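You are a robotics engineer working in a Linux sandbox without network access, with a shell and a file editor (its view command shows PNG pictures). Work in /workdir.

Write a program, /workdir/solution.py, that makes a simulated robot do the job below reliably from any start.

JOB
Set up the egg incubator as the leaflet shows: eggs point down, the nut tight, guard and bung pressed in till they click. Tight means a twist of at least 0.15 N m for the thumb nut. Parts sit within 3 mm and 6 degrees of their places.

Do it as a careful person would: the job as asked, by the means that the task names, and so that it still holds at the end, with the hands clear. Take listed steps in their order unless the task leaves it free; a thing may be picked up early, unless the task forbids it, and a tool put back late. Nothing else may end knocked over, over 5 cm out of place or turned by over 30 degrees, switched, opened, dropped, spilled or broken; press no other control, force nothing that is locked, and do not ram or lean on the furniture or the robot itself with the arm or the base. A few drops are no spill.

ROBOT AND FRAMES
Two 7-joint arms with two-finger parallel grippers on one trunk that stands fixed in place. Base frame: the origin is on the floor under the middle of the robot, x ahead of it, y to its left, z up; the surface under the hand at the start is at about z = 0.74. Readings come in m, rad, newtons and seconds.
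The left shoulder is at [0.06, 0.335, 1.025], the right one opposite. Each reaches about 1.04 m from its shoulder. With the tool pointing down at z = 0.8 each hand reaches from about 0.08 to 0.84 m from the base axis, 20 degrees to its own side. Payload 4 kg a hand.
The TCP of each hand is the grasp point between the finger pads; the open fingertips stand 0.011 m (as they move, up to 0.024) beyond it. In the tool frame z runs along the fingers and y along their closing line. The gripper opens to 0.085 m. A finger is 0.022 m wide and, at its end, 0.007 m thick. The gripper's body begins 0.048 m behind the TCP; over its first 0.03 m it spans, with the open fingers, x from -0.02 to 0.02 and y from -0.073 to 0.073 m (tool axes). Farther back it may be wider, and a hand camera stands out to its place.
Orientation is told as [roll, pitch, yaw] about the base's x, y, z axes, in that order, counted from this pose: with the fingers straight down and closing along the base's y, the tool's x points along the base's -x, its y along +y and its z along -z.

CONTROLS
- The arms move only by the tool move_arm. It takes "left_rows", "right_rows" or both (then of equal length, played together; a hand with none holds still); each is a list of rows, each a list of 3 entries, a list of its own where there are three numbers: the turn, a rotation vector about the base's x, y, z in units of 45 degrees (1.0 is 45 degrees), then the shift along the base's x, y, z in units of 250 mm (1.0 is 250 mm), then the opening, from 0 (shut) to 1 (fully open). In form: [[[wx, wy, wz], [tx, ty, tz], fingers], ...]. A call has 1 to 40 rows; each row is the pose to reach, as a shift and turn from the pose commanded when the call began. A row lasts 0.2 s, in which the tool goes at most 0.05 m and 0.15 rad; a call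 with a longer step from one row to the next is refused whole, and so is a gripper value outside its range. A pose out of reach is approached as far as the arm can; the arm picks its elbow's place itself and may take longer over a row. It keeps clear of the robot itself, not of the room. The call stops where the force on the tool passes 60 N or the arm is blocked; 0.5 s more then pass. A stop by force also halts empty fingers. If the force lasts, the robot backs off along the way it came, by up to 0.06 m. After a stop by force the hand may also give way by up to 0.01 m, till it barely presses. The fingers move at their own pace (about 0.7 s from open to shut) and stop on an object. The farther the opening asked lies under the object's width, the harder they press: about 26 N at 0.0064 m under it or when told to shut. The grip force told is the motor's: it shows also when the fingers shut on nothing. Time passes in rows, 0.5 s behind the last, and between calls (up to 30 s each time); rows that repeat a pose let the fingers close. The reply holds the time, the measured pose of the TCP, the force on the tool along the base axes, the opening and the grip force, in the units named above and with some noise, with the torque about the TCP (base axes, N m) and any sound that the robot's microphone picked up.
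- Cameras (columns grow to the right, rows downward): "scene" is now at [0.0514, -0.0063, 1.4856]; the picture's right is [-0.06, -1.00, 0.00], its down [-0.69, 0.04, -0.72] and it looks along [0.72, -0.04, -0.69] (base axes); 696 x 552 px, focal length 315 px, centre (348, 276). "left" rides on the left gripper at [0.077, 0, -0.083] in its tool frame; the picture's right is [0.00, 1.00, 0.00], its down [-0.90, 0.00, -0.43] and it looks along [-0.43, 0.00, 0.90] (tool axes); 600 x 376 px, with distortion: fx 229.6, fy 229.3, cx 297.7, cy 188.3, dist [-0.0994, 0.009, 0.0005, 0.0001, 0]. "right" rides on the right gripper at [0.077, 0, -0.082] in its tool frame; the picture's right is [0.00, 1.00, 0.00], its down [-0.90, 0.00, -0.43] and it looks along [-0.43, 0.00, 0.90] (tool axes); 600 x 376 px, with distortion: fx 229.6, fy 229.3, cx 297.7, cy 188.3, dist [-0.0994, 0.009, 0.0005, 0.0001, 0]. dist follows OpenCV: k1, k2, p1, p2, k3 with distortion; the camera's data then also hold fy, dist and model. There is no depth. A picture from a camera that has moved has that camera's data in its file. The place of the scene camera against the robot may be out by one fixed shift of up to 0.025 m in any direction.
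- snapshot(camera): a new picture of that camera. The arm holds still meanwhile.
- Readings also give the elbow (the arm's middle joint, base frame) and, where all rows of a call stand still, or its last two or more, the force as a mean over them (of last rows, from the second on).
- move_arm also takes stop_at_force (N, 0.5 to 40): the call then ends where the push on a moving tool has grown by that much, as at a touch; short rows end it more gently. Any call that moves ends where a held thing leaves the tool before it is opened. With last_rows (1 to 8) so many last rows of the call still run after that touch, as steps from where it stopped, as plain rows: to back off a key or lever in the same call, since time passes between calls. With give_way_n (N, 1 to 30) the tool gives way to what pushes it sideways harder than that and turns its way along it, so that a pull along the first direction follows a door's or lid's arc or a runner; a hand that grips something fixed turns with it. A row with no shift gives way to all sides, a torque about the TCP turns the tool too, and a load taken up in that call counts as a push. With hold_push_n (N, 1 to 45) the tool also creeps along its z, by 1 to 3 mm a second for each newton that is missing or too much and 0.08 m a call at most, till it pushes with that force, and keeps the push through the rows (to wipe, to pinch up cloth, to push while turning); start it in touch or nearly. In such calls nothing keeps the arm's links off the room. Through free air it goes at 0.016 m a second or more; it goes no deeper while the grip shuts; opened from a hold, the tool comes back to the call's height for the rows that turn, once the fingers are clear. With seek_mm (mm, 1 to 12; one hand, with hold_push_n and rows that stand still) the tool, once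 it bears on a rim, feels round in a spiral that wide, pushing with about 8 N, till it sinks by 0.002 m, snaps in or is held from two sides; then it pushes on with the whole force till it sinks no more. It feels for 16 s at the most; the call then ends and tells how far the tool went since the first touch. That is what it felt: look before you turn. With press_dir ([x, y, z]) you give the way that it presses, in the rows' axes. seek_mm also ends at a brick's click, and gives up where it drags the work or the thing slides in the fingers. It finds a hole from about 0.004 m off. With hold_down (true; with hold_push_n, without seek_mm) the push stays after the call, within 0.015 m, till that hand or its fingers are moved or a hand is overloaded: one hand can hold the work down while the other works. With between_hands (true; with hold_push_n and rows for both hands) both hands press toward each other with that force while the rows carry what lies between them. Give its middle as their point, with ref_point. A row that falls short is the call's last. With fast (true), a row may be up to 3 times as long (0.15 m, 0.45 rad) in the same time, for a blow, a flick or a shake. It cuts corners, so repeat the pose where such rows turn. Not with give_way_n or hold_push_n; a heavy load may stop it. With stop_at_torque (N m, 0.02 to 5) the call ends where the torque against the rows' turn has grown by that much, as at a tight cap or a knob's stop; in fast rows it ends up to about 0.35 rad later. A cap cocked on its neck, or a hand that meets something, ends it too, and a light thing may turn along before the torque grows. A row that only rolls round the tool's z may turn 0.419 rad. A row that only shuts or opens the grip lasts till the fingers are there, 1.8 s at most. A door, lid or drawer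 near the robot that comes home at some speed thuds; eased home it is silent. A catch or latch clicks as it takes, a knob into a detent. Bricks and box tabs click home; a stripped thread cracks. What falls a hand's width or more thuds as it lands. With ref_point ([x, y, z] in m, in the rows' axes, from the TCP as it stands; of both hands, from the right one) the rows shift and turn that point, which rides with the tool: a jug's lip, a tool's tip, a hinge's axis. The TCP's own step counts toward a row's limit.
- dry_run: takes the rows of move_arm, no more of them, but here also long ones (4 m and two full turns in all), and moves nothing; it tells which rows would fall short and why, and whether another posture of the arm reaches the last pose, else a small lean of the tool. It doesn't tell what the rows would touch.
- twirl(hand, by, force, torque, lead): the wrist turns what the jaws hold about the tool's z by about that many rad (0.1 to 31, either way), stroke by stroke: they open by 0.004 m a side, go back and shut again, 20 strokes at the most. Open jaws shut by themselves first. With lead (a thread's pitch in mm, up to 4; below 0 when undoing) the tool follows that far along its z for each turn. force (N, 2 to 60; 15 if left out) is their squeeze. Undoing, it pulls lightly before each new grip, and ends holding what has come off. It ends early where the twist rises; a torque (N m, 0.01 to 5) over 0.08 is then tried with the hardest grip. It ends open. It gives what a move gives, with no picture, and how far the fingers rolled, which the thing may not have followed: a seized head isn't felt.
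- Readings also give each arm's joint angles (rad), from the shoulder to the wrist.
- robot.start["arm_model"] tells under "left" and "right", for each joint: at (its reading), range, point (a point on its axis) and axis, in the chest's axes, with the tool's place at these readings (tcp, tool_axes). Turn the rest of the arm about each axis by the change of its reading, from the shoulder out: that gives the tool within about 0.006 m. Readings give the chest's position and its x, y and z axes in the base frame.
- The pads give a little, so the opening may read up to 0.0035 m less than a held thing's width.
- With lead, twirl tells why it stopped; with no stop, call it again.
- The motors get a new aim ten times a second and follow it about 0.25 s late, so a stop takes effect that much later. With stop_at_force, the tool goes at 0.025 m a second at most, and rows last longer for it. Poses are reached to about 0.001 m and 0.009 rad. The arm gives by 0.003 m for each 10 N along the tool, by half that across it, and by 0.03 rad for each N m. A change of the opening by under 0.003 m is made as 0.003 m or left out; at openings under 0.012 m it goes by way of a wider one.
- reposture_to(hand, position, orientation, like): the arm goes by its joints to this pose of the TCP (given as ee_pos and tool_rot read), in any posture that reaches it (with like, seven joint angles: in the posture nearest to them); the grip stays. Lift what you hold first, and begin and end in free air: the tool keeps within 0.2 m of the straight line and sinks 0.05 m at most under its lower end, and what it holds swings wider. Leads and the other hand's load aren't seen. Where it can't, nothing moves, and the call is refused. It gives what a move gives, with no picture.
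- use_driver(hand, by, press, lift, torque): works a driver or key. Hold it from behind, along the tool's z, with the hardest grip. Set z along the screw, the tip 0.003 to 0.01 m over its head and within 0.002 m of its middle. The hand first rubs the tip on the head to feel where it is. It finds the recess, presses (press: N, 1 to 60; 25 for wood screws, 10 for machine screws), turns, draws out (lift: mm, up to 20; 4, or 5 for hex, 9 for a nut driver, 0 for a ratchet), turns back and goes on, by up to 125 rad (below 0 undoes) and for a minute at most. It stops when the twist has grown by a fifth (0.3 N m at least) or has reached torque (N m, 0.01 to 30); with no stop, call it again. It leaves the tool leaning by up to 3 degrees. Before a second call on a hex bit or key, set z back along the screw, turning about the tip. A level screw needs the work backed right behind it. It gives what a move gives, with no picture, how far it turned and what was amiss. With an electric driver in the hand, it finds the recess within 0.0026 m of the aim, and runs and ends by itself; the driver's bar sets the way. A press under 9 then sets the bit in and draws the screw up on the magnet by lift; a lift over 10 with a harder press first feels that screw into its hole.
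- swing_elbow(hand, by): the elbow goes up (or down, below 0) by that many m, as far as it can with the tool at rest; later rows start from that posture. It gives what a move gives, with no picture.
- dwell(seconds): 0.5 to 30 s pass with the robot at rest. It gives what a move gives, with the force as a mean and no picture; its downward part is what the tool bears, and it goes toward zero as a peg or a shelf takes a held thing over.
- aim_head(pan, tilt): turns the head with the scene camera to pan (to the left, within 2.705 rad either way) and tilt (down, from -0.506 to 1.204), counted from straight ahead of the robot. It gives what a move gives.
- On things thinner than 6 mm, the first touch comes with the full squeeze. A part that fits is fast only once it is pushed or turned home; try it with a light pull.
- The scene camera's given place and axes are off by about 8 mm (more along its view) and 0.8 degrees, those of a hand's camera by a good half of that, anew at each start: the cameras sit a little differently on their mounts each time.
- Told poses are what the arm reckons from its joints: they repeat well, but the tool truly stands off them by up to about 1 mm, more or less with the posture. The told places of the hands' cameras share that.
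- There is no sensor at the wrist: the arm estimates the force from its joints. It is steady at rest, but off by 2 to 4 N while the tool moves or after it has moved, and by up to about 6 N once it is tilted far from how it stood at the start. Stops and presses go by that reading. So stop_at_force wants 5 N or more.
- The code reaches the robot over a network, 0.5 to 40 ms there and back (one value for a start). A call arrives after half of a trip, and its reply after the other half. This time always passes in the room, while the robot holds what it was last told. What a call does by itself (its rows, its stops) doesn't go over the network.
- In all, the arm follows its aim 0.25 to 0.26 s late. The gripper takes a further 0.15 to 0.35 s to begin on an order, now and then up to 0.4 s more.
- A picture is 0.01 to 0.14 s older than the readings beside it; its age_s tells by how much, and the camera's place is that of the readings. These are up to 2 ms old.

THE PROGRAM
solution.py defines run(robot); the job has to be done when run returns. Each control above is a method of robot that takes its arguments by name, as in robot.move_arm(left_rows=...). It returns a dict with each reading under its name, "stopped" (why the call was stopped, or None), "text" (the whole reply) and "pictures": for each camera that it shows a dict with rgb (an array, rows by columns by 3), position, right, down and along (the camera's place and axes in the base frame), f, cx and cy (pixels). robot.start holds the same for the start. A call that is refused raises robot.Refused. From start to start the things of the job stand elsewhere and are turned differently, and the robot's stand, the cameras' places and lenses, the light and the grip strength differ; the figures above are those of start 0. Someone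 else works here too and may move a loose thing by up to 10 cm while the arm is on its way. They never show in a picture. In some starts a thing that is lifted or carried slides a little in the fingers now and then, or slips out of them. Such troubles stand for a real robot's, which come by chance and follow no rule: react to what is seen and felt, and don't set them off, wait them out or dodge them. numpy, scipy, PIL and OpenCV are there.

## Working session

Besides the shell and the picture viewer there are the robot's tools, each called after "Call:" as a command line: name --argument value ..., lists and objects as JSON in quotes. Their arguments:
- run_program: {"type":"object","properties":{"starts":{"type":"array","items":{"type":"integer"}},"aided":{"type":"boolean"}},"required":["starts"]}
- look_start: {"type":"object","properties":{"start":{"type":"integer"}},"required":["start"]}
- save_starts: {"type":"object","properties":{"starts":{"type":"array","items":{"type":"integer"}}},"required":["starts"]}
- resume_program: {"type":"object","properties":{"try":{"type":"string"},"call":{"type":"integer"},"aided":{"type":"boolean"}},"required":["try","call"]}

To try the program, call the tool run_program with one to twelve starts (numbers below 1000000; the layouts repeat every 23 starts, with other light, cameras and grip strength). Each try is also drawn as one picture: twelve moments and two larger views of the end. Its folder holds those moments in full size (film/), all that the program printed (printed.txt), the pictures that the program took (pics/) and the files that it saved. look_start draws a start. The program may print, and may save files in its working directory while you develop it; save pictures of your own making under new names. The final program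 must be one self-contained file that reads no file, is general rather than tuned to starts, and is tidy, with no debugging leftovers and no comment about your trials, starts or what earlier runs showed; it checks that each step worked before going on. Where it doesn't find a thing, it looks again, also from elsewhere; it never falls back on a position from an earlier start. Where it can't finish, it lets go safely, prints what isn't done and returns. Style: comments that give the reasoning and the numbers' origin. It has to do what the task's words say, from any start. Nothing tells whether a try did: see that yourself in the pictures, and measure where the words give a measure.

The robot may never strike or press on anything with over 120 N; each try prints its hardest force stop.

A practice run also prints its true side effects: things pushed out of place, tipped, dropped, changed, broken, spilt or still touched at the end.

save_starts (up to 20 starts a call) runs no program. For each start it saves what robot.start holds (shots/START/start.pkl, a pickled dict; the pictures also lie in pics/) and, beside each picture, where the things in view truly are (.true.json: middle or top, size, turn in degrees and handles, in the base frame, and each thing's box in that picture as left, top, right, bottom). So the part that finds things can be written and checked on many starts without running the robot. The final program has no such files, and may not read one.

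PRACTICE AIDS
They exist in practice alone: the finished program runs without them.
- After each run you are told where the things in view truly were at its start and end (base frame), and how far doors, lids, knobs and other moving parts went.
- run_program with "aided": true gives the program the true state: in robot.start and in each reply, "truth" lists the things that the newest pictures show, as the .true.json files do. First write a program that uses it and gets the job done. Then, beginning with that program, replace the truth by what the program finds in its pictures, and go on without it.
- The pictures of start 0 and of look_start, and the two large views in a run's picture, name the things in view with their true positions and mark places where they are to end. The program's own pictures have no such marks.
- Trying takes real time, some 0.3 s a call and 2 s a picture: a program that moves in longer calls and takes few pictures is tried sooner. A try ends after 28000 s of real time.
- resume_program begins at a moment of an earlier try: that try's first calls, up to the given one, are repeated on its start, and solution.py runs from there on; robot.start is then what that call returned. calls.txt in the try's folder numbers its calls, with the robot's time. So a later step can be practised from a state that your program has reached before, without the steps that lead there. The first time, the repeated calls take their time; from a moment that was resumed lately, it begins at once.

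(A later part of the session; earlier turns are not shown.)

View /workdir/runs/058_start3002/film.png

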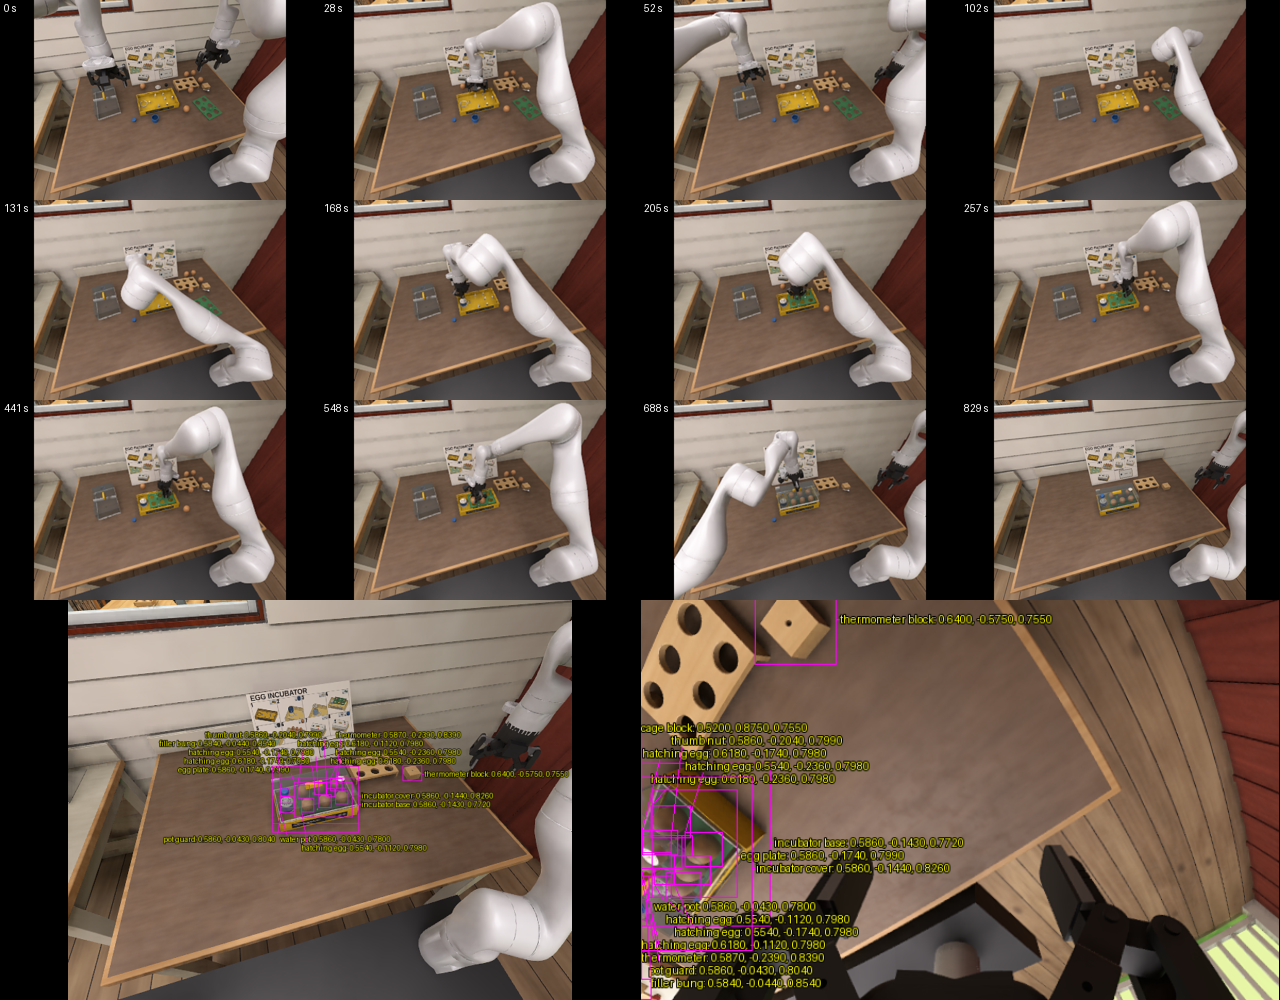

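```bash
cd /workdir && ls runs/058_start3002 && grep -n -i "twirl" runs/058_start3002/calls.txt | cut -c1-300 | head; sed -n 1,3p runs/058_start3002/calls.txt | cut -c1-300
```

```text
calls.txt
film
film.png
pics
printed.txt
solution.py
145:145 308.0 s twirl
146:146 367.5 s twirl
147:147 417.2 s twirl
148:148 440.9 s twirl
1 4.8 s move_arm
2 7.3 s move_arm
3 12.3 s move_arm
```

Call:
run_program --starts '[3007,3008,3009,3010,3011,3012]'

```text
start 3007: the program ran to its end; ended at 792 s after 348 calls; force stops 0; side effects: none; picture: runs/059_start3007/film.png
truly, at the start (base frame, m): incubator base middle [0.639, 0.009, 0.772], turned 113.0 degrees; water pot middle [0.507, 0.26, 0.758], turned -18.0 degrees; egg plate middle [0.447, -0.276, 0.757], turned -71.0 degrees; hatching egg middle [0.742, -0.398, 0.768], turned -14.0 degrees; hatching egg middle [0.799, -0.314, 0.768], turned -78.0 degrees; hatching egg middle [0.628, -0.507, 0.768], turned -119.0 degrees; hatching egg middle [0.441, -0.061, 0.768], turned 148.0 degrees; hatching egg middle [0.543, -0.441, 0.768], turned -30.0 degrees; hatching egg middle [0.735, -0.465, 0.768], turned 86.0 degrees; incubator cover middle [0.57, 0.443, 0.784], turned -21.0 degrees; thermometer middle [0.6, -0.364, 0.769], turned -98.0 degrees; pot guard middle [0.336, 0.02, 0.752], turned -148.0 degrees; thumb nut middle [0.637, 0.209, 0.751], turned 68.0 degrees; filler bung middle [0.807, 0.236, 0.75], turned 98.0 degrees; thermometer block middle [0.599, -0.365, 0.755], turned -98.0 degrees; egg stand middle [0.71, -0.275, 0.755], turned -90.0 degrees
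truly, at the end (base frame, m): incubator base middle [0.639, 0.009, 0.772], turned 113.0 degrees; water pot middle [0.678, -0.082, 0.78], turned -145.0 degrees; egg plate middle [0.628, 0.037, 0.799], turned 113.0 degrees; hatching egg middle [0.633, 0.107, 0.798], turned 143.0 degrees; hatching egg middle [0.682, -0.007, 0.798], turned -114.0 degrees; hatching egg middle [0.598, 0.025, 0.798], turned 38.0 degrees; hatching egg middle [0.657, 0.05, 0.798], turned -53.0 degrees; hatching egg middle [0.623, -0.032, 0.798], turned -157.0 degrees; hatching egg middle [0.574, 0.082, 0.798], turned -11.0 degrees; incubator cover middle [0.639, 0.008, 0.826], turned 114.0 degrees; thermometer middle [0.601, 0.095, 0.839], turned -94.0 degrees; pot guard middle [0.678, -0.082, 0.804], turned 10.0 degrees; thumb nut middle [0.615, 0.065, 0.799], turned -167.0 degrees; filler bung middle [0.679, -0.083, 0.854], turned 69.0 degrees; thermometer block middle [0.599, -0.365, 0.755], turned -98.0 degrees
Setback: the nut slipped out of the fingers.
The incubator is set up.

start 3008: the program ran to its end; ended at 796 s after 349 calls; force stops 0; side effects: none; picture: runs/059_start3008/film.png
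truly, at the start (base frame, m): incubator base middle [0.405, -0.075, 0.772], turned 108.0 degrees; water pot middle [0.388, 0.135, 0.758], turned 94.0 degrees; egg plate middle [0.469, -0.407, 0.757], turned -106.0 degrees; hatching egg middle [0.734, -0.186, 0.768], turned 112.0 degrees; hatching egg middle [0.823, -0.367, 0.768], turned -23.0 degrees; hatching egg middle [0.737, -0.45, 0.768], turned -115.0 degrees; hatching egg middle [0.605, -0.208, 0.768], turned 99.0 degrees; hatching egg middle [0.718, -0.083, 0.768], turned 137.0 degrees; hatching egg middle [0.582, -0.098, 0.768], turned -152.0 degrees; incubator cover middle [0.683, 0.3, 0.784], turned 163.0 degrees; thermometer middle [0.543, -0.523, 0.763], turned -172.0 degrees; pot guard middle [0.652, 0.028, 0.752], turned 176.0 degrees; thumb nut middle [0.795, -0.164, 0.751], turned 120.0 degrees; filler bung middle [0.681, 0.087, 0.75], turned -3.0 degrees
truly, at the end (base frame, m): incubator base middle [0.405, -0.075, 0.772], turned 108.0 degrees; water pot middle [0.437, -0.17, 0.78], turned -112.0 degrees; egg plate middle [0.396, -0.046, 0.799], turned 109.0 degrees; hatching egg middle [0.346, 0.003, 0.798], turned 175.0 degrees; hatching egg middle [0.385, -0.115, 0.798], turned 85.0 degrees; hatching egg middle [0.406, 0.023, 0.798], turned 37.0 degrees; hatching egg middle [0.426, -0.035, 0.798], turned 163.0 degrees; hatching egg middle [0.446, -0.094, 0.798], turned -130.0 degrees; hatching egg middle [0.365, -0.056, 0.798], turned -89.0 degrees; incubator cover middle [0.405, -0.075, 0.826], turned 108.0 degrees; thermometer middle [0.375, 0.015, 0.839], turned 94.0 degrees; pot guard middle [0.437, -0.17, 0.804], turned 74.0 degrees; thumb nut middle [0.385, -0.017, 0.799], turned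 -164.0 degrees; filler bung middle [0.436, -0.17, 0.854], turned 165.0 degrees; thermometer block middle [0.627, -0.463, 0.755], turned -91.0 degrees; cage block middle [0.52, 0.975, 0.755], turned -90.0 degrees
The incubator is set up.

start 3009: the program ran to its end; ended at 836 s after 371 calls; force stops 0; side effects: none; picture: runs/059_start3009/film.png
truly, at the start (base frame, m): incubator base middle [0.443, -0.03, 0.772], turned -5.0 degrees; water pot middle [0.561, 0.166, 0.758], turned 4.0 degrees; egg plate middle [0.422, -0.276, 0.757], turned -117.0 degrees; hatching egg middle [0.723, 0.001, 0.768], turned 94.0 degrees; hatching egg middle [0.728, -0.513, 0.768], turned -88.0 degrees; hatching egg middle [0.754, -0.221, 0.768], turned -6.0 degrees; hatching egg middle [0.575, -0.515, 0.768], turned 104.0 degrees; hatching egg middle [0.594, -0.6, 0.768], turned 75.0 degrees; hatching egg middle [0.842, -0.386, 0.768], turned -140.0 degrees; incubator cover middle [0.63, 0.338, 0.784], turned -157.0 degrees; thermometer middle [0.734, -0.604, 0.755], turned -112.0 degrees; pot guard middle [0.679, 0.127, 0.752], turned -153.0 degrees; thumb nut middle [0.687, -0.152, 0.751], turned -6.0 degrees; filler bung middle [0.706, 0.061, 0.75], turned -64.0 degrees; egg stand middle [0.71, -0.375, 0.755], turned -90.0 degrees; thermometer block middle [0.64, -0.525, 0.755], turned -90.0 degrees
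truly, at the end (base frame, m): incubator base middle [0.443, -0.03, 0.772], turned -5.0 degrees; water pot middle [0.343, -0.021, 0.78], turned 85.0 degrees; egg plate middle [0.473, -0.032, 0.799], turned -5.0 degrees; hatching egg middle [0.538, -0.006, 0.798], turned -5.0 degrees; hatching egg middle [0.408, -0.058, 0.798], turned 161.0 degrees; hatching egg middle [0.532, -0.07, 0.798], turned -72.0 degrees; hatching egg middle [0.476, 0.0, 0.798], turned -156.0 degrees; hatching egg middle [0.47, -0.064, 0.798], turned -95.0 degrees; hatching egg middle [0.414, 0.005, 0.798], turned 166.0 degrees; incubator cover middle [0.443, -0.03, 0.826], turned -6.0 degrees; thermometer middle [0.538, -0.04, 0.839], turned -170.0 degrees; pot guard middle [0.343, -0.021, 0.804], turned 6.0 degrees; thumb nut middle [0.503, -0.036, 0.799], turned 174.0 degrees; filler bung middle [0.343, -0.021, 0.854], turned 172.0 degrees; thermometer block middle [0.64, -0.525, 0.755], turned -90.0 degrees; cage block middle [0.52, 0.925, 0.755], turned -90.0 degrees
The incubator is set up.

start 3010: the program ran to its end; ended at 968 s after 444 calls; force stops 0; side effects: none; picture: runs/059_start3010/film.png
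truly, at the start (base frame, m): incubator base middle [0.585, -0.1, 0.772], turned -90.0 degrees; water pot middle [0.72, 0.035, 0.758], turned 22.0 degrees; egg plate middle [0.474, -0.382, 0.757], turned 164.0 degrees; hatching egg middle [0.469, -0.137, 0.768], turned -87.0 degrees; hatching egg middle [0.715, -0.537, 0.768], turned 166.0 degrees; hatching egg middle [0.834, -0.37, 0.768], turned -145.0 degrees; hatching egg middle [0.557, -0.555, 0.768], turned 101.0 degrees; hatching egg middle [0.71, -0.215, 0.768], turned 53.0 degrees; hatching egg middle [0.677, -0.444, 0.78], turned -90.0 degrees; incubator cover middle [0.613, 0.284, 0.784], turned -30.0 degrees; thermometer middle [0.784, -0.242, 0.755], turned -114.0 degrees; pot guard middle [0.339, -0.07, 0.752], turned 126.0 degrees; thumb nut middle [0.749, 0.118, 0.751], turned -178.0 degrees; filler bung middle [0.529, 0.109, 0.75], turned -11.0 degrees; egg stand middle [0.71, -0.382, 0.755], turned -90.0 degrees; thermometer block middle [0.64, -0.525, 0.755], turned -90.0 degrees
truly, at the end (base frame, m): incubator base middle [0.585, -0.1, 0.772], turned -90.0 degrees; water pot middle [0.584, 0.0, 0.78], turned 112.0 degrees; egg plate middle [0.585, -0.13, 0.799], turned -90.0 degrees; hatching egg middle [0.553, -0.068, 0.798], turned 2.0 degrees; hatching egg middle [0.553, -0.192, 0.798], turned 90.0 degrees; hatching egg middle [0.617, -0.068, 0.798], turned -56.0 degrees; hatching egg middle [0.553, -0.13, 0.798], turned -154.0 degrees; hatching egg middle [0.617, -0.13, 0.798], turned 83.0 degrees; hatching egg middle [0.618, -0.192, 0.798], turned -30.0 degrees; incubator cover middle [0.584, -0.099, 0.826], turned -90.0 degrees; thermometer middle [0.584, -0.194, 0.839], turned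 -166.0 degrees; pot guard middle [0.584, 0.0, 0.804], turned 51.0 degrees; thumb nut middle [0.585, -0.161, 0.799], turned 117.0 degrees; filler bung middle [0.584, 0.001, 0.854], turned -115.0 degrees; thermometer block middle [0.64, -0.525, 0.755], turned -90.0 degrees; cage block middle [0.52, 0.925, 0.755], turned -90.0 degrees
Setback: the bung slipped out of the fingers.
Setback: the bung is not between the fingers.
Setback: the thermometer is not to be seen in its place.
The incubator is set up.

start 3011: the program ran to its end; ended at 794 s after 347 calls; force stops 0; side effects: none; picture: runs/059_start3011/film.png
truly, at the start (base frame, m): incubator base middle [0.585, -0.05, 0.772], turned -90.0 degrees; water pot middle [0.432, -0.035, 0.758], turned 173.0 degrees; egg plate middle [0.381, -0.3, 0.757], turned -87.0 degrees; hatching egg middle [0.774, -0.08, 0.768], turned 37.0 degrees; hatching egg middle [0.826, -0.359, 0.768], turned 89.0 degrees; hatching egg middle [0.631, -0.557, 0.768], turned -150.0 degrees; hatching egg middle [0.703, -0.119, 0.768], turned 88.0 degrees; hatching egg middle [0.76, -0.473, 0.768], turned -138.0 degrees; hatching egg middle [0.628, -0.278, 0.768], turned 155.0 degrees; incubator cover middle [0.705, 0.35, 0.784], turned -21.0 degrees; thermometer middle [0.508, -0.511, 0.755], turned 83.0 degrees; pot guard middle [0.485, 0.13, 0.752], turned -92.0 degrees; thumb nut middle [0.697, 0.115, 0.751], turned -97.0 degrees; filler bung middle [0.747, 0.007, 0.75], turned 39.0 degrees; egg stand middle [0.708, -0.331, 0.755], turned -91.0 degrees
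truly, at the end (base frame, m): incubator base middle [0.585, -0.05, 0.772], turned -90.0 degrees; water pot middle [0.585, 0.05, 0.78], turned -67.0 degrees; egg plate middle [0.586, -0.08, 0.799], turned -90.0 degrees; hatching egg middle [0.554, -0.142, 0.798], turned 67.0 degrees; hatching egg middle [0.617, -0.018, 0.798], turned 179.0 degrees; hatching egg middle [0.554, -0.08, 0.798], turned -105.0 degrees; hatching egg middle [0.618, -0.08, 0.798], turned 104.0 degrees; hatching egg middle [0.553, -0.018, 0.798], turned -7.0 degrees; hatching egg middle [0.618, -0.142, 0.798], turned 95.0 degrees; incubator cover middle [0.584, -0.051, 0.826], turned -90.0 degrees; thermometer middle [0.585, -0.146, 0.839], turned -166.0 degrees; pot guard middle [0.585, 0.05, 0.804], turned -123.0 degrees; thumb nut middle [0.585, -0.111, 0.799], turned -83.0 degrees; filler bung middle [0.584, 0.049, 0.854], turned -36.0 degrees; thermometer block middle [0.64, -0.475, 0.755], turned -90.0 degrees; cage block middle [0.52, 0.975, 0.755], turned -90.0 degrees
The incubator is set up.

start 3012: the program ran to its end; ended at 795 s after 357 calls; force stops 0; side effects: none; picture: runs/059_start3012/film.png
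truly, at the start (base frame, m): incubator base middle [0.579, -0.129, 0.772], turned -91.0 degrees; water pot middle [0.5, 0.138, 0.758], turned -10.0 degrees; egg plate middle [0.445, -0.475, 0.757], turned 157.0 degrees; hatching egg middle [0.777, -0.136, 0.768], turned -124.0 degrees; hatching egg middle [0.708, -0.58, 0.768], turned 105.0 degrees; hatching egg middle [0.766, -0.29, 0.768], turned -137.0 degrees; hatching egg middle [0.436, -0.278, 0.768], turned -15.0 degrees; hatching egg middle [0.77, -0.583, 0.768], turned 0.0 degrees; hatching egg middle [0.772, -0.216, 0.768], turned -110.0 degrees; incubator cover middle [0.726, 0.235, 0.784], turned -14.0 degrees; thermometer middle [0.604, -0.659, 0.755], turned 48.0 degrees; pot guard middle [0.625, 0.083, 0.752], turned 164.0 degrees; thumb nut middle [0.421, -0.145, 0.751], turned 131.0 degrees; filler bung middle [0.733, -0.074, 0.75], turned 78.0 degrees; egg stand middle [0.71, -0.425, 0.755], turned -90.0 degrees
truly, at the end (base frame, m): incubator base middle [0.58, -0.129, 0.772], turned -90.0 degrees; water pot middle [0.581, -0.029, 0.78], turned 19.0 degrees; egg plate middle [0.579, -0.16, 0.799], turned -91.0 degrees; hatching egg middle [0.546, -0.221, 0.798], turned -77.0 degrees; hatching egg middle [0.611, -0.16, 0.798], turned 119.0 degrees; hatching egg middle [0.548, -0.097, 0.798], turned -95.0 degrees; hatching egg middle [0.547, -0.159, 0.798], turned -16.0 degrees; hatching egg middle [0.612, -0.098, 0.798], turned 104.0 degrees; hatching egg middle [0.61, -0.222, 0.798], turned 174.0 degrees; incubator cover middle [0.58, -0.13, 0.826], turned -90.0 degrees; thermometer middle [0.58, -0.226, 0.839], turned -135.0 degrees; pot guard middle [0.581, -0.029, 0.804], turned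 179.0 degrees; thumb nut middle [0.579, -0.19, 0.799], turned -130.0 degrees; filler bung middle [0.581, -0.03, 0.854], turned -163.0 degrees; thermometer block middle [0.64, -0.575, 0.755], turned -90.0 degrees; cage block middle [0.52, 0.875, 0.755], turned -90.0 degrees
The incubator is set up.
```

```bash
cd /workdir && ls runs/059_start3010/pics | grep png | tail -18 | tr '\n' ' '; tail -52 runs/059_start3010/calls.txt | tr '\n' ';'; python3 - <<'EOF'
import glob
from PIL import Image, ImageDraw
fs=sorted(glob.glob('/workdir/runs/059_start3010/pics/*.png'))[-12:]
W=Image.new('RGB',(1600,753))
for i,f in enumerate(fs):
    im=Image.open(f).convert('RGB').resize((400,251)); ImageDraw.Draw(im).text((3,3),f.split('/')[-1],fill=(0,255,255)); W.paste(im,(400*(i%4),251*(i//4)))
W.save('/workdir/pics/m2.png')
EOF
```

```text
420_left.png 424_left.png 427_left.png 429_left.png 431_left.png 440_right.png 444_right.png 448_right.png 454_right.png 458_right.png 464_right.png 466_right.png 475_right.png 477_right.png 480_right.png 482_right.png 484_right.png 486_right.png 393 860.0 s move_arm;394 866.9 s move_arm;395 868.6 s move_arm;396 873.9 s move_arm;397 877.6 s move_arm;398 877.6 s snapshot;399 878.6 s move_arm;400 879.5 s move_arm;401 882.2 s move_arm;402 882.2 s snapshot;403 883.5 s move_arm;404 885.2 s move_arm;405 890.5 s move_arm;406 890.5 s snapshot;407 894.5 s move_arm;408 896.8 s move_arm;409 897.9 s move_arm;410 899.6 s move_arm;411 902.4 s move_arm;412 902.5 s snapshot;413 903.4 s move_arm;414 904.3 s move_arm;415 907.0 s move_arm;416 907.0 s snapshot;417 908.3 s move_arm;418 910.0 s move_arm;419 917.8 s move_arm;420 920.1 s move_arm;421 920.1 s snapshot;422 922.0 s move_arm;423 922.0 s snapshot;424 923.1 s move_arm;425 924.0 s move_arm;426 924.9 s move_arm;427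 931.4 s move_arm;428 932.5 s move_arm;429 934.2 s move_arm;430 940.2 s move_arm;431 942.4 s move_arm;432 942.4 s snapshot;433 946.6 s move_arm;434 946.7 s snapshot;435 947.8 s move_arm;436 952.5 s move_arm;437 952.5 s snapshot;438 956.3 s move_arm;439 956.3 s snapshot;440 959.5 s move_arm;441 959.6 s snapshot;442 963.8 s move_arm;443 963.9 s snapshot;444 968.1 s move_arm;
```

View /workdir/pics/m2.png

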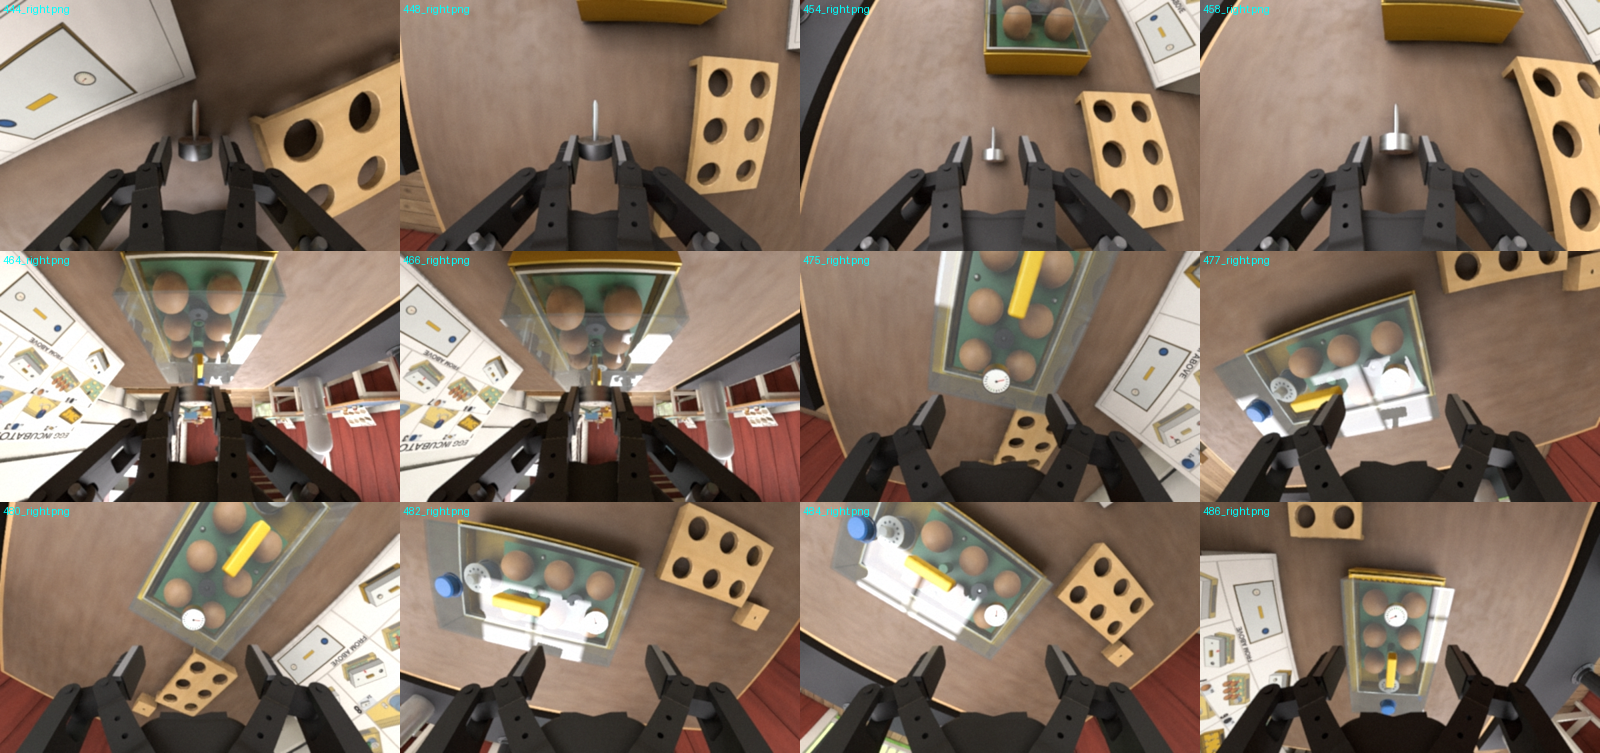

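Call:
run_program --starts '[3013,3014,3015,3016,3017,3018]'

```text
start 3013: the program ran to its end; ended at 750 s after 339 calls; force stops 0; side effects: none; picture: runs/060_start3013/film.png
truly, at the start (base frame, m): incubator base middle [0.599, 0.043, 0.772], turned -93.0 degrees; water pot middle [0.422, -0.021, 0.758], turned 25.0 degrees; egg plate middle [0.542, -0.242, 0.757], turned -89.0 degrees; hatching egg middle [0.701, -0.398, 0.768], turned -89.0 degrees; hatching egg middle [0.821, -0.303, 0.768], turned 86.0 degrees; hatching egg middle [0.801, -0.389, 0.768], turned 161.0 degrees; hatching egg middle [0.74, -0.462, 0.768], turned -101.0 degrees; hatching egg middle [0.438, -0.183, 0.768], turned -172.0 degrees; hatching egg middle [0.571, -0.445, 0.768], turned 156.0 degrees; incubator cover middle [0.698, 0.398, 0.784], turned 168.0 degrees; thermometer middle [0.517, -0.535, 0.755], turned -11.0 degrees; pot guard middle [0.448, -0.101, 0.752], turned 0.0 degrees; thumb nut middle [0.74, -0.105, 0.751], turned -82.0 degrees; filler bung middle [0.666, 0.259, 0.75], turned -178.0 degrees; thermometer block middle [0.64, -0.425, 0.755], turned -90.0 degrees; egg stand middle [0.71, -0.275, 0.755], turned -90.0 degrees
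truly, at the end (base frame, m): incubator base middle [0.599, 0.043, 0.772], turned -93.0 degrees; water pot middle [0.604, 0.142, 0.78], turned 52.0 degrees; egg plate middle [0.598, 0.013, 0.799], turned -92.0 degrees; hatching egg middle [0.633, 0.074, 0.798], turned 118.0 degrees; hatching egg middle [0.564, -0.048, 0.798], turned 128.0 degrees; hatching egg middle [0.628, -0.05, 0.798], turned -66.0 degrees; hatching egg middle [0.569, 0.076, 0.798], turned 15.0 degrees; hatching egg middle [0.63, 0.012, 0.798], turned -85.0 degrees; hatching egg middle [0.566, 0.014, 0.798], turned 139.0 degrees; incubator cover middle [0.599, 0.042, 0.826], turned -93.0 degrees; thermometer middle [0.594, -0.053, 0.839], turned -154.0 degrees; pot guard middle [0.604, 0.142, 0.804], turned 27.0 degrees; thumb nut middle [0.596, -0.018, 0.799], turned -41.0 degrees; filler bung middle [0.604, 0.142, 0.854], turned 15.0 degrees; thermometer block middle [0.64, -0.425, 0.755], turned -90.0 degrees
The incubator is set up.

start 3014: the program ran to its end; ended at 783 s after 360 calls; force stops 0; side effects: none; picture: runs/060_start3014/film.png
truly, at the start (base frame, m): incubator base middle [0.512, 0.098, 0.772], turned -3.0 degrees; water pot middle [0.339, 0.226, 0.758], turned -90.0 degrees; egg plate middle [0.392, -0.298, 0.757], turned -21.0 degrees; hatching egg middle [0.771, 0.066, 0.768], turned -138.0 degrees; hatching egg middle [0.709, -0.365, 0.768], turned 75.0 degrees; hatching egg middle [0.71, -0.082, 0.768], turned 156.0 degrees; hatching egg middle [0.792, -0.353, 0.768], turned 29.0 degrees; hatching egg middle [0.53, -0.036, 0.768], turned 109.0 degrees; hatching egg middle [0.479, -0.111, 0.768], turned 14.0 degrees; incubator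 cover middle [0.626, 0.46, 0.784], turned -34.0 degrees; thermometer middle [0.6, -0.056, 0.755], turned 127.0 degrees; pot guard middle [0.63, 0.251, 0.752], turned 136.0 degrees; thumb nut middle [0.7, 0.172, 0.751], turned -146.0 degrees; filler bung middle [0.47, 0.226, 0.75], turned 153.0 degrees; egg stand middle [0.71, -0.225, 0.755], turned -90.0 degrees; thermometer block middle [0.64, -0.375, 0.755], turned -90.0 degrees
truly, at the end (base frame, m): incubator base middle [0.512, 0.097, 0.772], turned -3.0 degrees; water pot middle [0.413, 0.102, 0.78], turned -63.0 degrees; egg plate middle [0.542, 0.096, 0.799], turned -3.0 degrees; hatching egg middle [0.482, 0.131, 0.798], turned -154.0 degrees; hatching egg middle [0.479, 0.067, 0.798], turned 27.0 degrees; hatching egg middle [0.602, 0.061, 0.798], turned 63.0 degrees; hatching egg middle [0.605, 0.125, 0.798], turned 86.0 degrees; hatching egg middle [0.54, 0.064, 0.798], turned -74.0 degrees; hatching egg middle [0.543, 0.128, 0.798], turned 87.0 degrees; incubator cover middle [0.511, 0.098, 0.826], turned -3.0 degrees; thermometer middle [0.607, 0.093, 0.839], turned -34.0 degrees; pot guard middle [0.413, 0.102, 0.804], turned -142.0 degrees; thumb nut middle [0.573, 0.094, 0.799], turned 178.0 degrees; filler bung middle [0.411, 0.102, 0.854], turned 74.0 degrees; thermometer block middle [0.64, -0.375, 0.755], turned -90.0 degrees
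Setback: the guard is not between the fingers.
The incubator is set up.

start 3015: the program ran to its end; ended at 774 s after 354 calls; force stops 0; side effects: none; picture: runs/060_start3015/film.png
truly, at the start (base frame, m): incubator base middle [0.499, -0.158, 0.772], turned -171.0 degrees; water pot middle [0.509, 0.068, 0.758], turned -112.0 degrees; egg plate middle [0.523, -0.35, 0.757], turned 177.0 degrees; hatching egg middle [0.72, -0.26, 0.768], turned -16.0 degrees; hatching egg middle [0.729, -0.575, 0.768], turned -152.0 degrees; hatching egg middle [0.747, -0.496, 0.768], turned -148.0 degrees; hatching egg middle [0.761, -0.149, 0.768], turned -37.0 degrees; hatching egg middle [0.681, -0.378, 0.78], turned -90.0 degrees; hatching egg middle [0.563, -0.538, 0.768], turned 126.0 degrees; incubator cover middle [0.787, 0.241, 0.784], turned -173.0 degrees; thermometer middle [0.844, -0.388, 0.755], turned 95.0 degrees; pot guard middle [0.693, 0.0, 0.752], turned -1.0 degrees; thumb nut middle [0.549, 0.138, 0.751], turned 21.0 degrees; filler bung middle [0.728, 0.062, 0.75], turned 171.0 degrees; egg stand middle [0.713, -0.378, 0.755], turned -90.0 degrees; thermometer block middle [0.64, -0.525, 0.755], turned -90.0 degrees
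truly, at the end (base frame, m): incubator base middle [0.499, -0.158, 0.772], turned -171.0 degrees; water pot middle [0.598, -0.142, 0.78], turned -57.0 degrees; egg plate middle [0.469, -0.164, 0.799], turned -171.0 degrees; hatching egg middle [0.475, -0.195, 0.798], turned -171.0 degrees; hatching egg middle [0.526, -0.122, 0.798], turned -142.0 degrees; hatching egg middle [0.536, -0.185, 0.798], turned 101.0 degrees; hatching egg middle [0.413, -0.205, 0.798], turned 3.0 degrees; hatching egg middle [0.403, -0.142, 0.798], turned -6.0 degrees; hatching egg middle [0.464, -0.132, 0.798], turned -120.0 degrees; incubator cover middle [0.499, -0.158, 0.826], turned -171.0 degrees; thermometer middle [0.405, -0.174, 0.839], turned -170.0 degrees; pot guard middle [0.598, -0.142, 0.804], turned -52.0 degrees; thumb nut middle [0.438, -0.168, 0.799], turned 10.0 degrees; filler bung middle [0.597, -0.142, 0.854], turned 136.0 degrees; thermometer block middle [0.64, -0.525, 0.755], turned -90.0 degrees; cage block middle [0.52, 0.925, 0.755], turned -90.0 degrees
The incubator is set up.

start 3016: the program ran to its end; ended at 838 s after 377 calls; force stops 0; side effects: none; picture: runs/060_start3016/film.png
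truly, at the start (base frame, m): incubator base middle [0.541, -0.104, 0.772], turned 3.0 degrees; water pot middle [0.698, 0.128, 0.758], turned 96.0 degrees; egg plate middle [0.525, -0.375, 0.757], turned -81.0 degrees; hatching egg middle [0.773, -0.325, 0.78], turned -93.0 degrees; hatching egg middle [0.829, -0.228, 0.768], turned -157.0 degrees; hatching egg middle [0.814, -0.464, 0.768], turned 164.0 degrees; hatching egg middle [0.788, -0.538, 0.768], turned 74.0 degrees; hatching egg middle [0.591, -0.537, 0.768], turned 175.0 degrees; hatching egg middle [0.757, -0.235, 0.768], turned 48.0 degrees; incubator cover middle [0.722, 0.295, 0.784], turned -155.0 degrees; thermometer middle [0.633, -0.607, 0.755], turned 22.0 degrees; pot guard middle [0.471, 0.05, 0.752], turned 36.0 degrees; thumb nut middle [0.556, 0.07, 0.751], turned 116.0 degrees; filler bung middle [0.699, 0.037, 0.75], turned -134.0 degrees; thermometer block middle [0.69, -0.525, 0.755], turned -90.0 degrees; egg stand middle [0.737, -0.385, 0.755], turned -93.0 degrees
truly, at the end (base frame, m): incubator base middle [0.541, -0.104, 0.772], turned 3.0 degrees; water pot middle [0.441, -0.109, 0.78], turned 8.0 degrees; egg plate middle [0.571, -0.102, 0.799], turned 3.0 degrees; hatching egg middle [0.508, -0.073, 0.798], turned -90.0 degrees; hatching egg middle [0.635, -0.132, 0.798], turned -34.0 degrees; hatching egg middle [0.511, -0.137, 0.798], turned -163.0 degrees; hatching egg middle [0.632, -0.067, 0.798], turned 108.0 degrees; hatching egg middle [0.573, -0.134, 0.798], turned 12.0 degrees; hatching egg middle [0.57, -0.07, 0.798], turned 4.0 degrees; incubator cover middle [0.54, -0.103, 0.826], turned 3.0 degrees; thermometer middle [0.634, -0.099, 0.839], turned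 5.0 degrees; pot guard middle [0.441, -0.109, 0.804], turned 84.0 degrees; thumb nut middle [0.602, -0.101, 0.799], turned 105.0 degrees; filler bung middle [0.44, -0.108, 0.854], turned 169.0 degrees; thermometer block middle [0.69, -0.525, 0.755], turned -90.0 degrees
The incubator is set up.

start 3017: the program ran to its end; ended at 754 s after 350 calls; force stops 0; side effects: none; picture: runs/060_start3017/film.png
truly, at the start (base frame, m): incubator base middle [0.585, -0.054, 0.772], turned -91.0 degrees; water pot middle [0.418, 0.023, 0.758], turned -34.0 degrees; egg plate middle [0.561, -0.329, 0.757], turned -86.0 degrees; hatching egg middle [0.809, -0.315, 0.768], turned 69.0 degrees; hatching egg middle [0.439, -0.203, 0.768], turned -23.0 degrees; hatching egg middle [0.743, -0.119, 0.768], turned -31.0 degrees; hatching egg middle [0.67, -0.544, 0.768], turned -38.0 degrees; hatching egg middle [0.545, -0.483, 0.768], turned 66.0 degrees; hatching egg middle [0.793, -0.466, 0.768], turned 22.0 degrees; incubator cover middle [0.519, 0.331, 0.784], turned 102.0 degrees; thermometer middle [0.504, -0.564, 0.755], turned 100.0 degrees; pot guard middle [0.379, -0.064, 0.752], turned -51.0 degrees; thumb nut middle [0.454, -0.08, 0.751], turned -174.0 degrees; filler bung middle [0.761, 0.109, 0.75], turned 172.0 degrees; egg stand middle [0.71, -0.325, 0.755], turned -90.0 degrees; thermometer block middle [0.64, -0.475, 0.755], turned -90.0 degrees
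truly, at the end (base frame, m): incubator base middle [0.585, -0.054, 0.772], turned -91.0 degrees; water pot middle [0.586, 0.046, 0.78], turned 115.0 degrees; egg plate middle [0.585, -0.084, 0.799], turned -90.0 degrees; hatching egg middle [0.617, -0.022, 0.798], turned 159.0 degrees; hatching egg middle [0.553, -0.022, 0.798], turned 37.0 degrees; hatching egg middle [0.617, -0.146, 0.798], turned -106.0 degrees; hatching egg middle [0.617, -0.084, 0.798], turned 65.0 degrees; hatching egg middle [0.553, -0.084, 0.798], turned 178.0 degrees; hatching egg middle [0.553, -0.146, 0.798], turned 97.0 degrees; incubator cover middle [0.585, -0.055, 0.826], turned -91.0 degrees; thermometer middle [0.584, -0.149, 0.839], turned -166.0 degrees; pot guard middle [0.586, 0.046, 0.804], turned 130.0 degrees; thumb nut middle [0.584, -0.115, 0.799], turned -76.0 degrees; filler bung middle [0.586, 0.045, 0.854], turned 81.0 degrees; thermometer block middle [0.64, -0.475, 0.755], turned -90.0 degrees; cage block middle [0.52, 0.975, 0.755], turned -90.0 degrees
Setback: the egg is not where it was.
The incubator is set up.

start 3018: the program ran to its end; ended at 779 s after 350 calls; force stops 0; side effects: none; picture: runs/060_start3018/film.png
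truly, at the start (base frame, m): incubator base middle [0.585, 0.05, 0.772], turned -90.0 degrees; water pot middle [0.397, 0.227, 0.758], turned 77.0 degrees; egg plate middle [0.419, -0.299, 0.757], turned -82.0 degrees; hatching egg middle [0.789, -0.335, 0.768], turned -101.0 degrees; hatching egg middle [0.745, -0.232, 0.78], turned -91.0 degrees; hatching egg middle [0.632, -0.273, 0.768], turned -76.0 degrees; hatching egg middle [0.731, -0.059, 0.768], turned 45.0 degrees; hatching egg middle [0.436, -0.108, 0.768], turned -145.0 degrees; hatching egg middle [0.63, -0.135, 0.768], turned 159.0 degrees; incubator cover middle [0.565, 0.45, 0.784], turned 34.0 degrees; thermometer middle [0.828, -0.264, 0.755], turned -77.0 degrees; pot guard middle [0.61, 0.259, 0.752], turned -176.0 degrees; thumb nut middle [0.459, 0.128, 0.751], turned -121.0 degrees; filler bung middle [0.773, 0.169, 0.75], turned -161.0 degrees; egg stand middle [0.713, -0.232, 0.755], turned -91.0 degrees; thermometer block middle [0.64, -0.375, 0.755], turned -90.0 degrees
truly, at the end (base frame, m): incubator base middle [0.585, 0.05, 0.772], turned -90.0 degrees; water pot middle [0.586, 0.15, 0.78], turned 1.0 degrees; egg plate middle [0.586, 0.02, 0.799], turned -90.0 degrees; hatching egg middle [0.554, -0.042, 0.798], turned -41.0 degrees; hatching egg middle [0.617, 0.082, 0.798], turned 15.0 degrees; hatching egg middle [0.618, 0.02, 0.798], turned -60.0 degrees; hatching egg middle [0.553, 0.082, 0.798], turned 120.0 degrees; hatching egg middle [0.554, 0.02, 0.798], turned -130.0 degrees; hatching egg middle [0.618, -0.042, 0.798], turned -36.0 degrees; incubator cover middle [0.586, 0.051, 0.826], turned -90.0 degrees; thermometer middle [0.586, -0.044, 0.839], turned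 -179.0 degrees; pot guard middle [0.586, 0.15, 0.804], turned -177.0 degrees; thumb nut middle [0.585, -0.011, 0.799], turned 131.0 degrees; filler bung middle [0.586, 0.151, 0.854], turned 120.0 degrees; thermometer block middle [0.64, -0.375, 0.755], turned -90.0 degrees
The incubator is set up.
```

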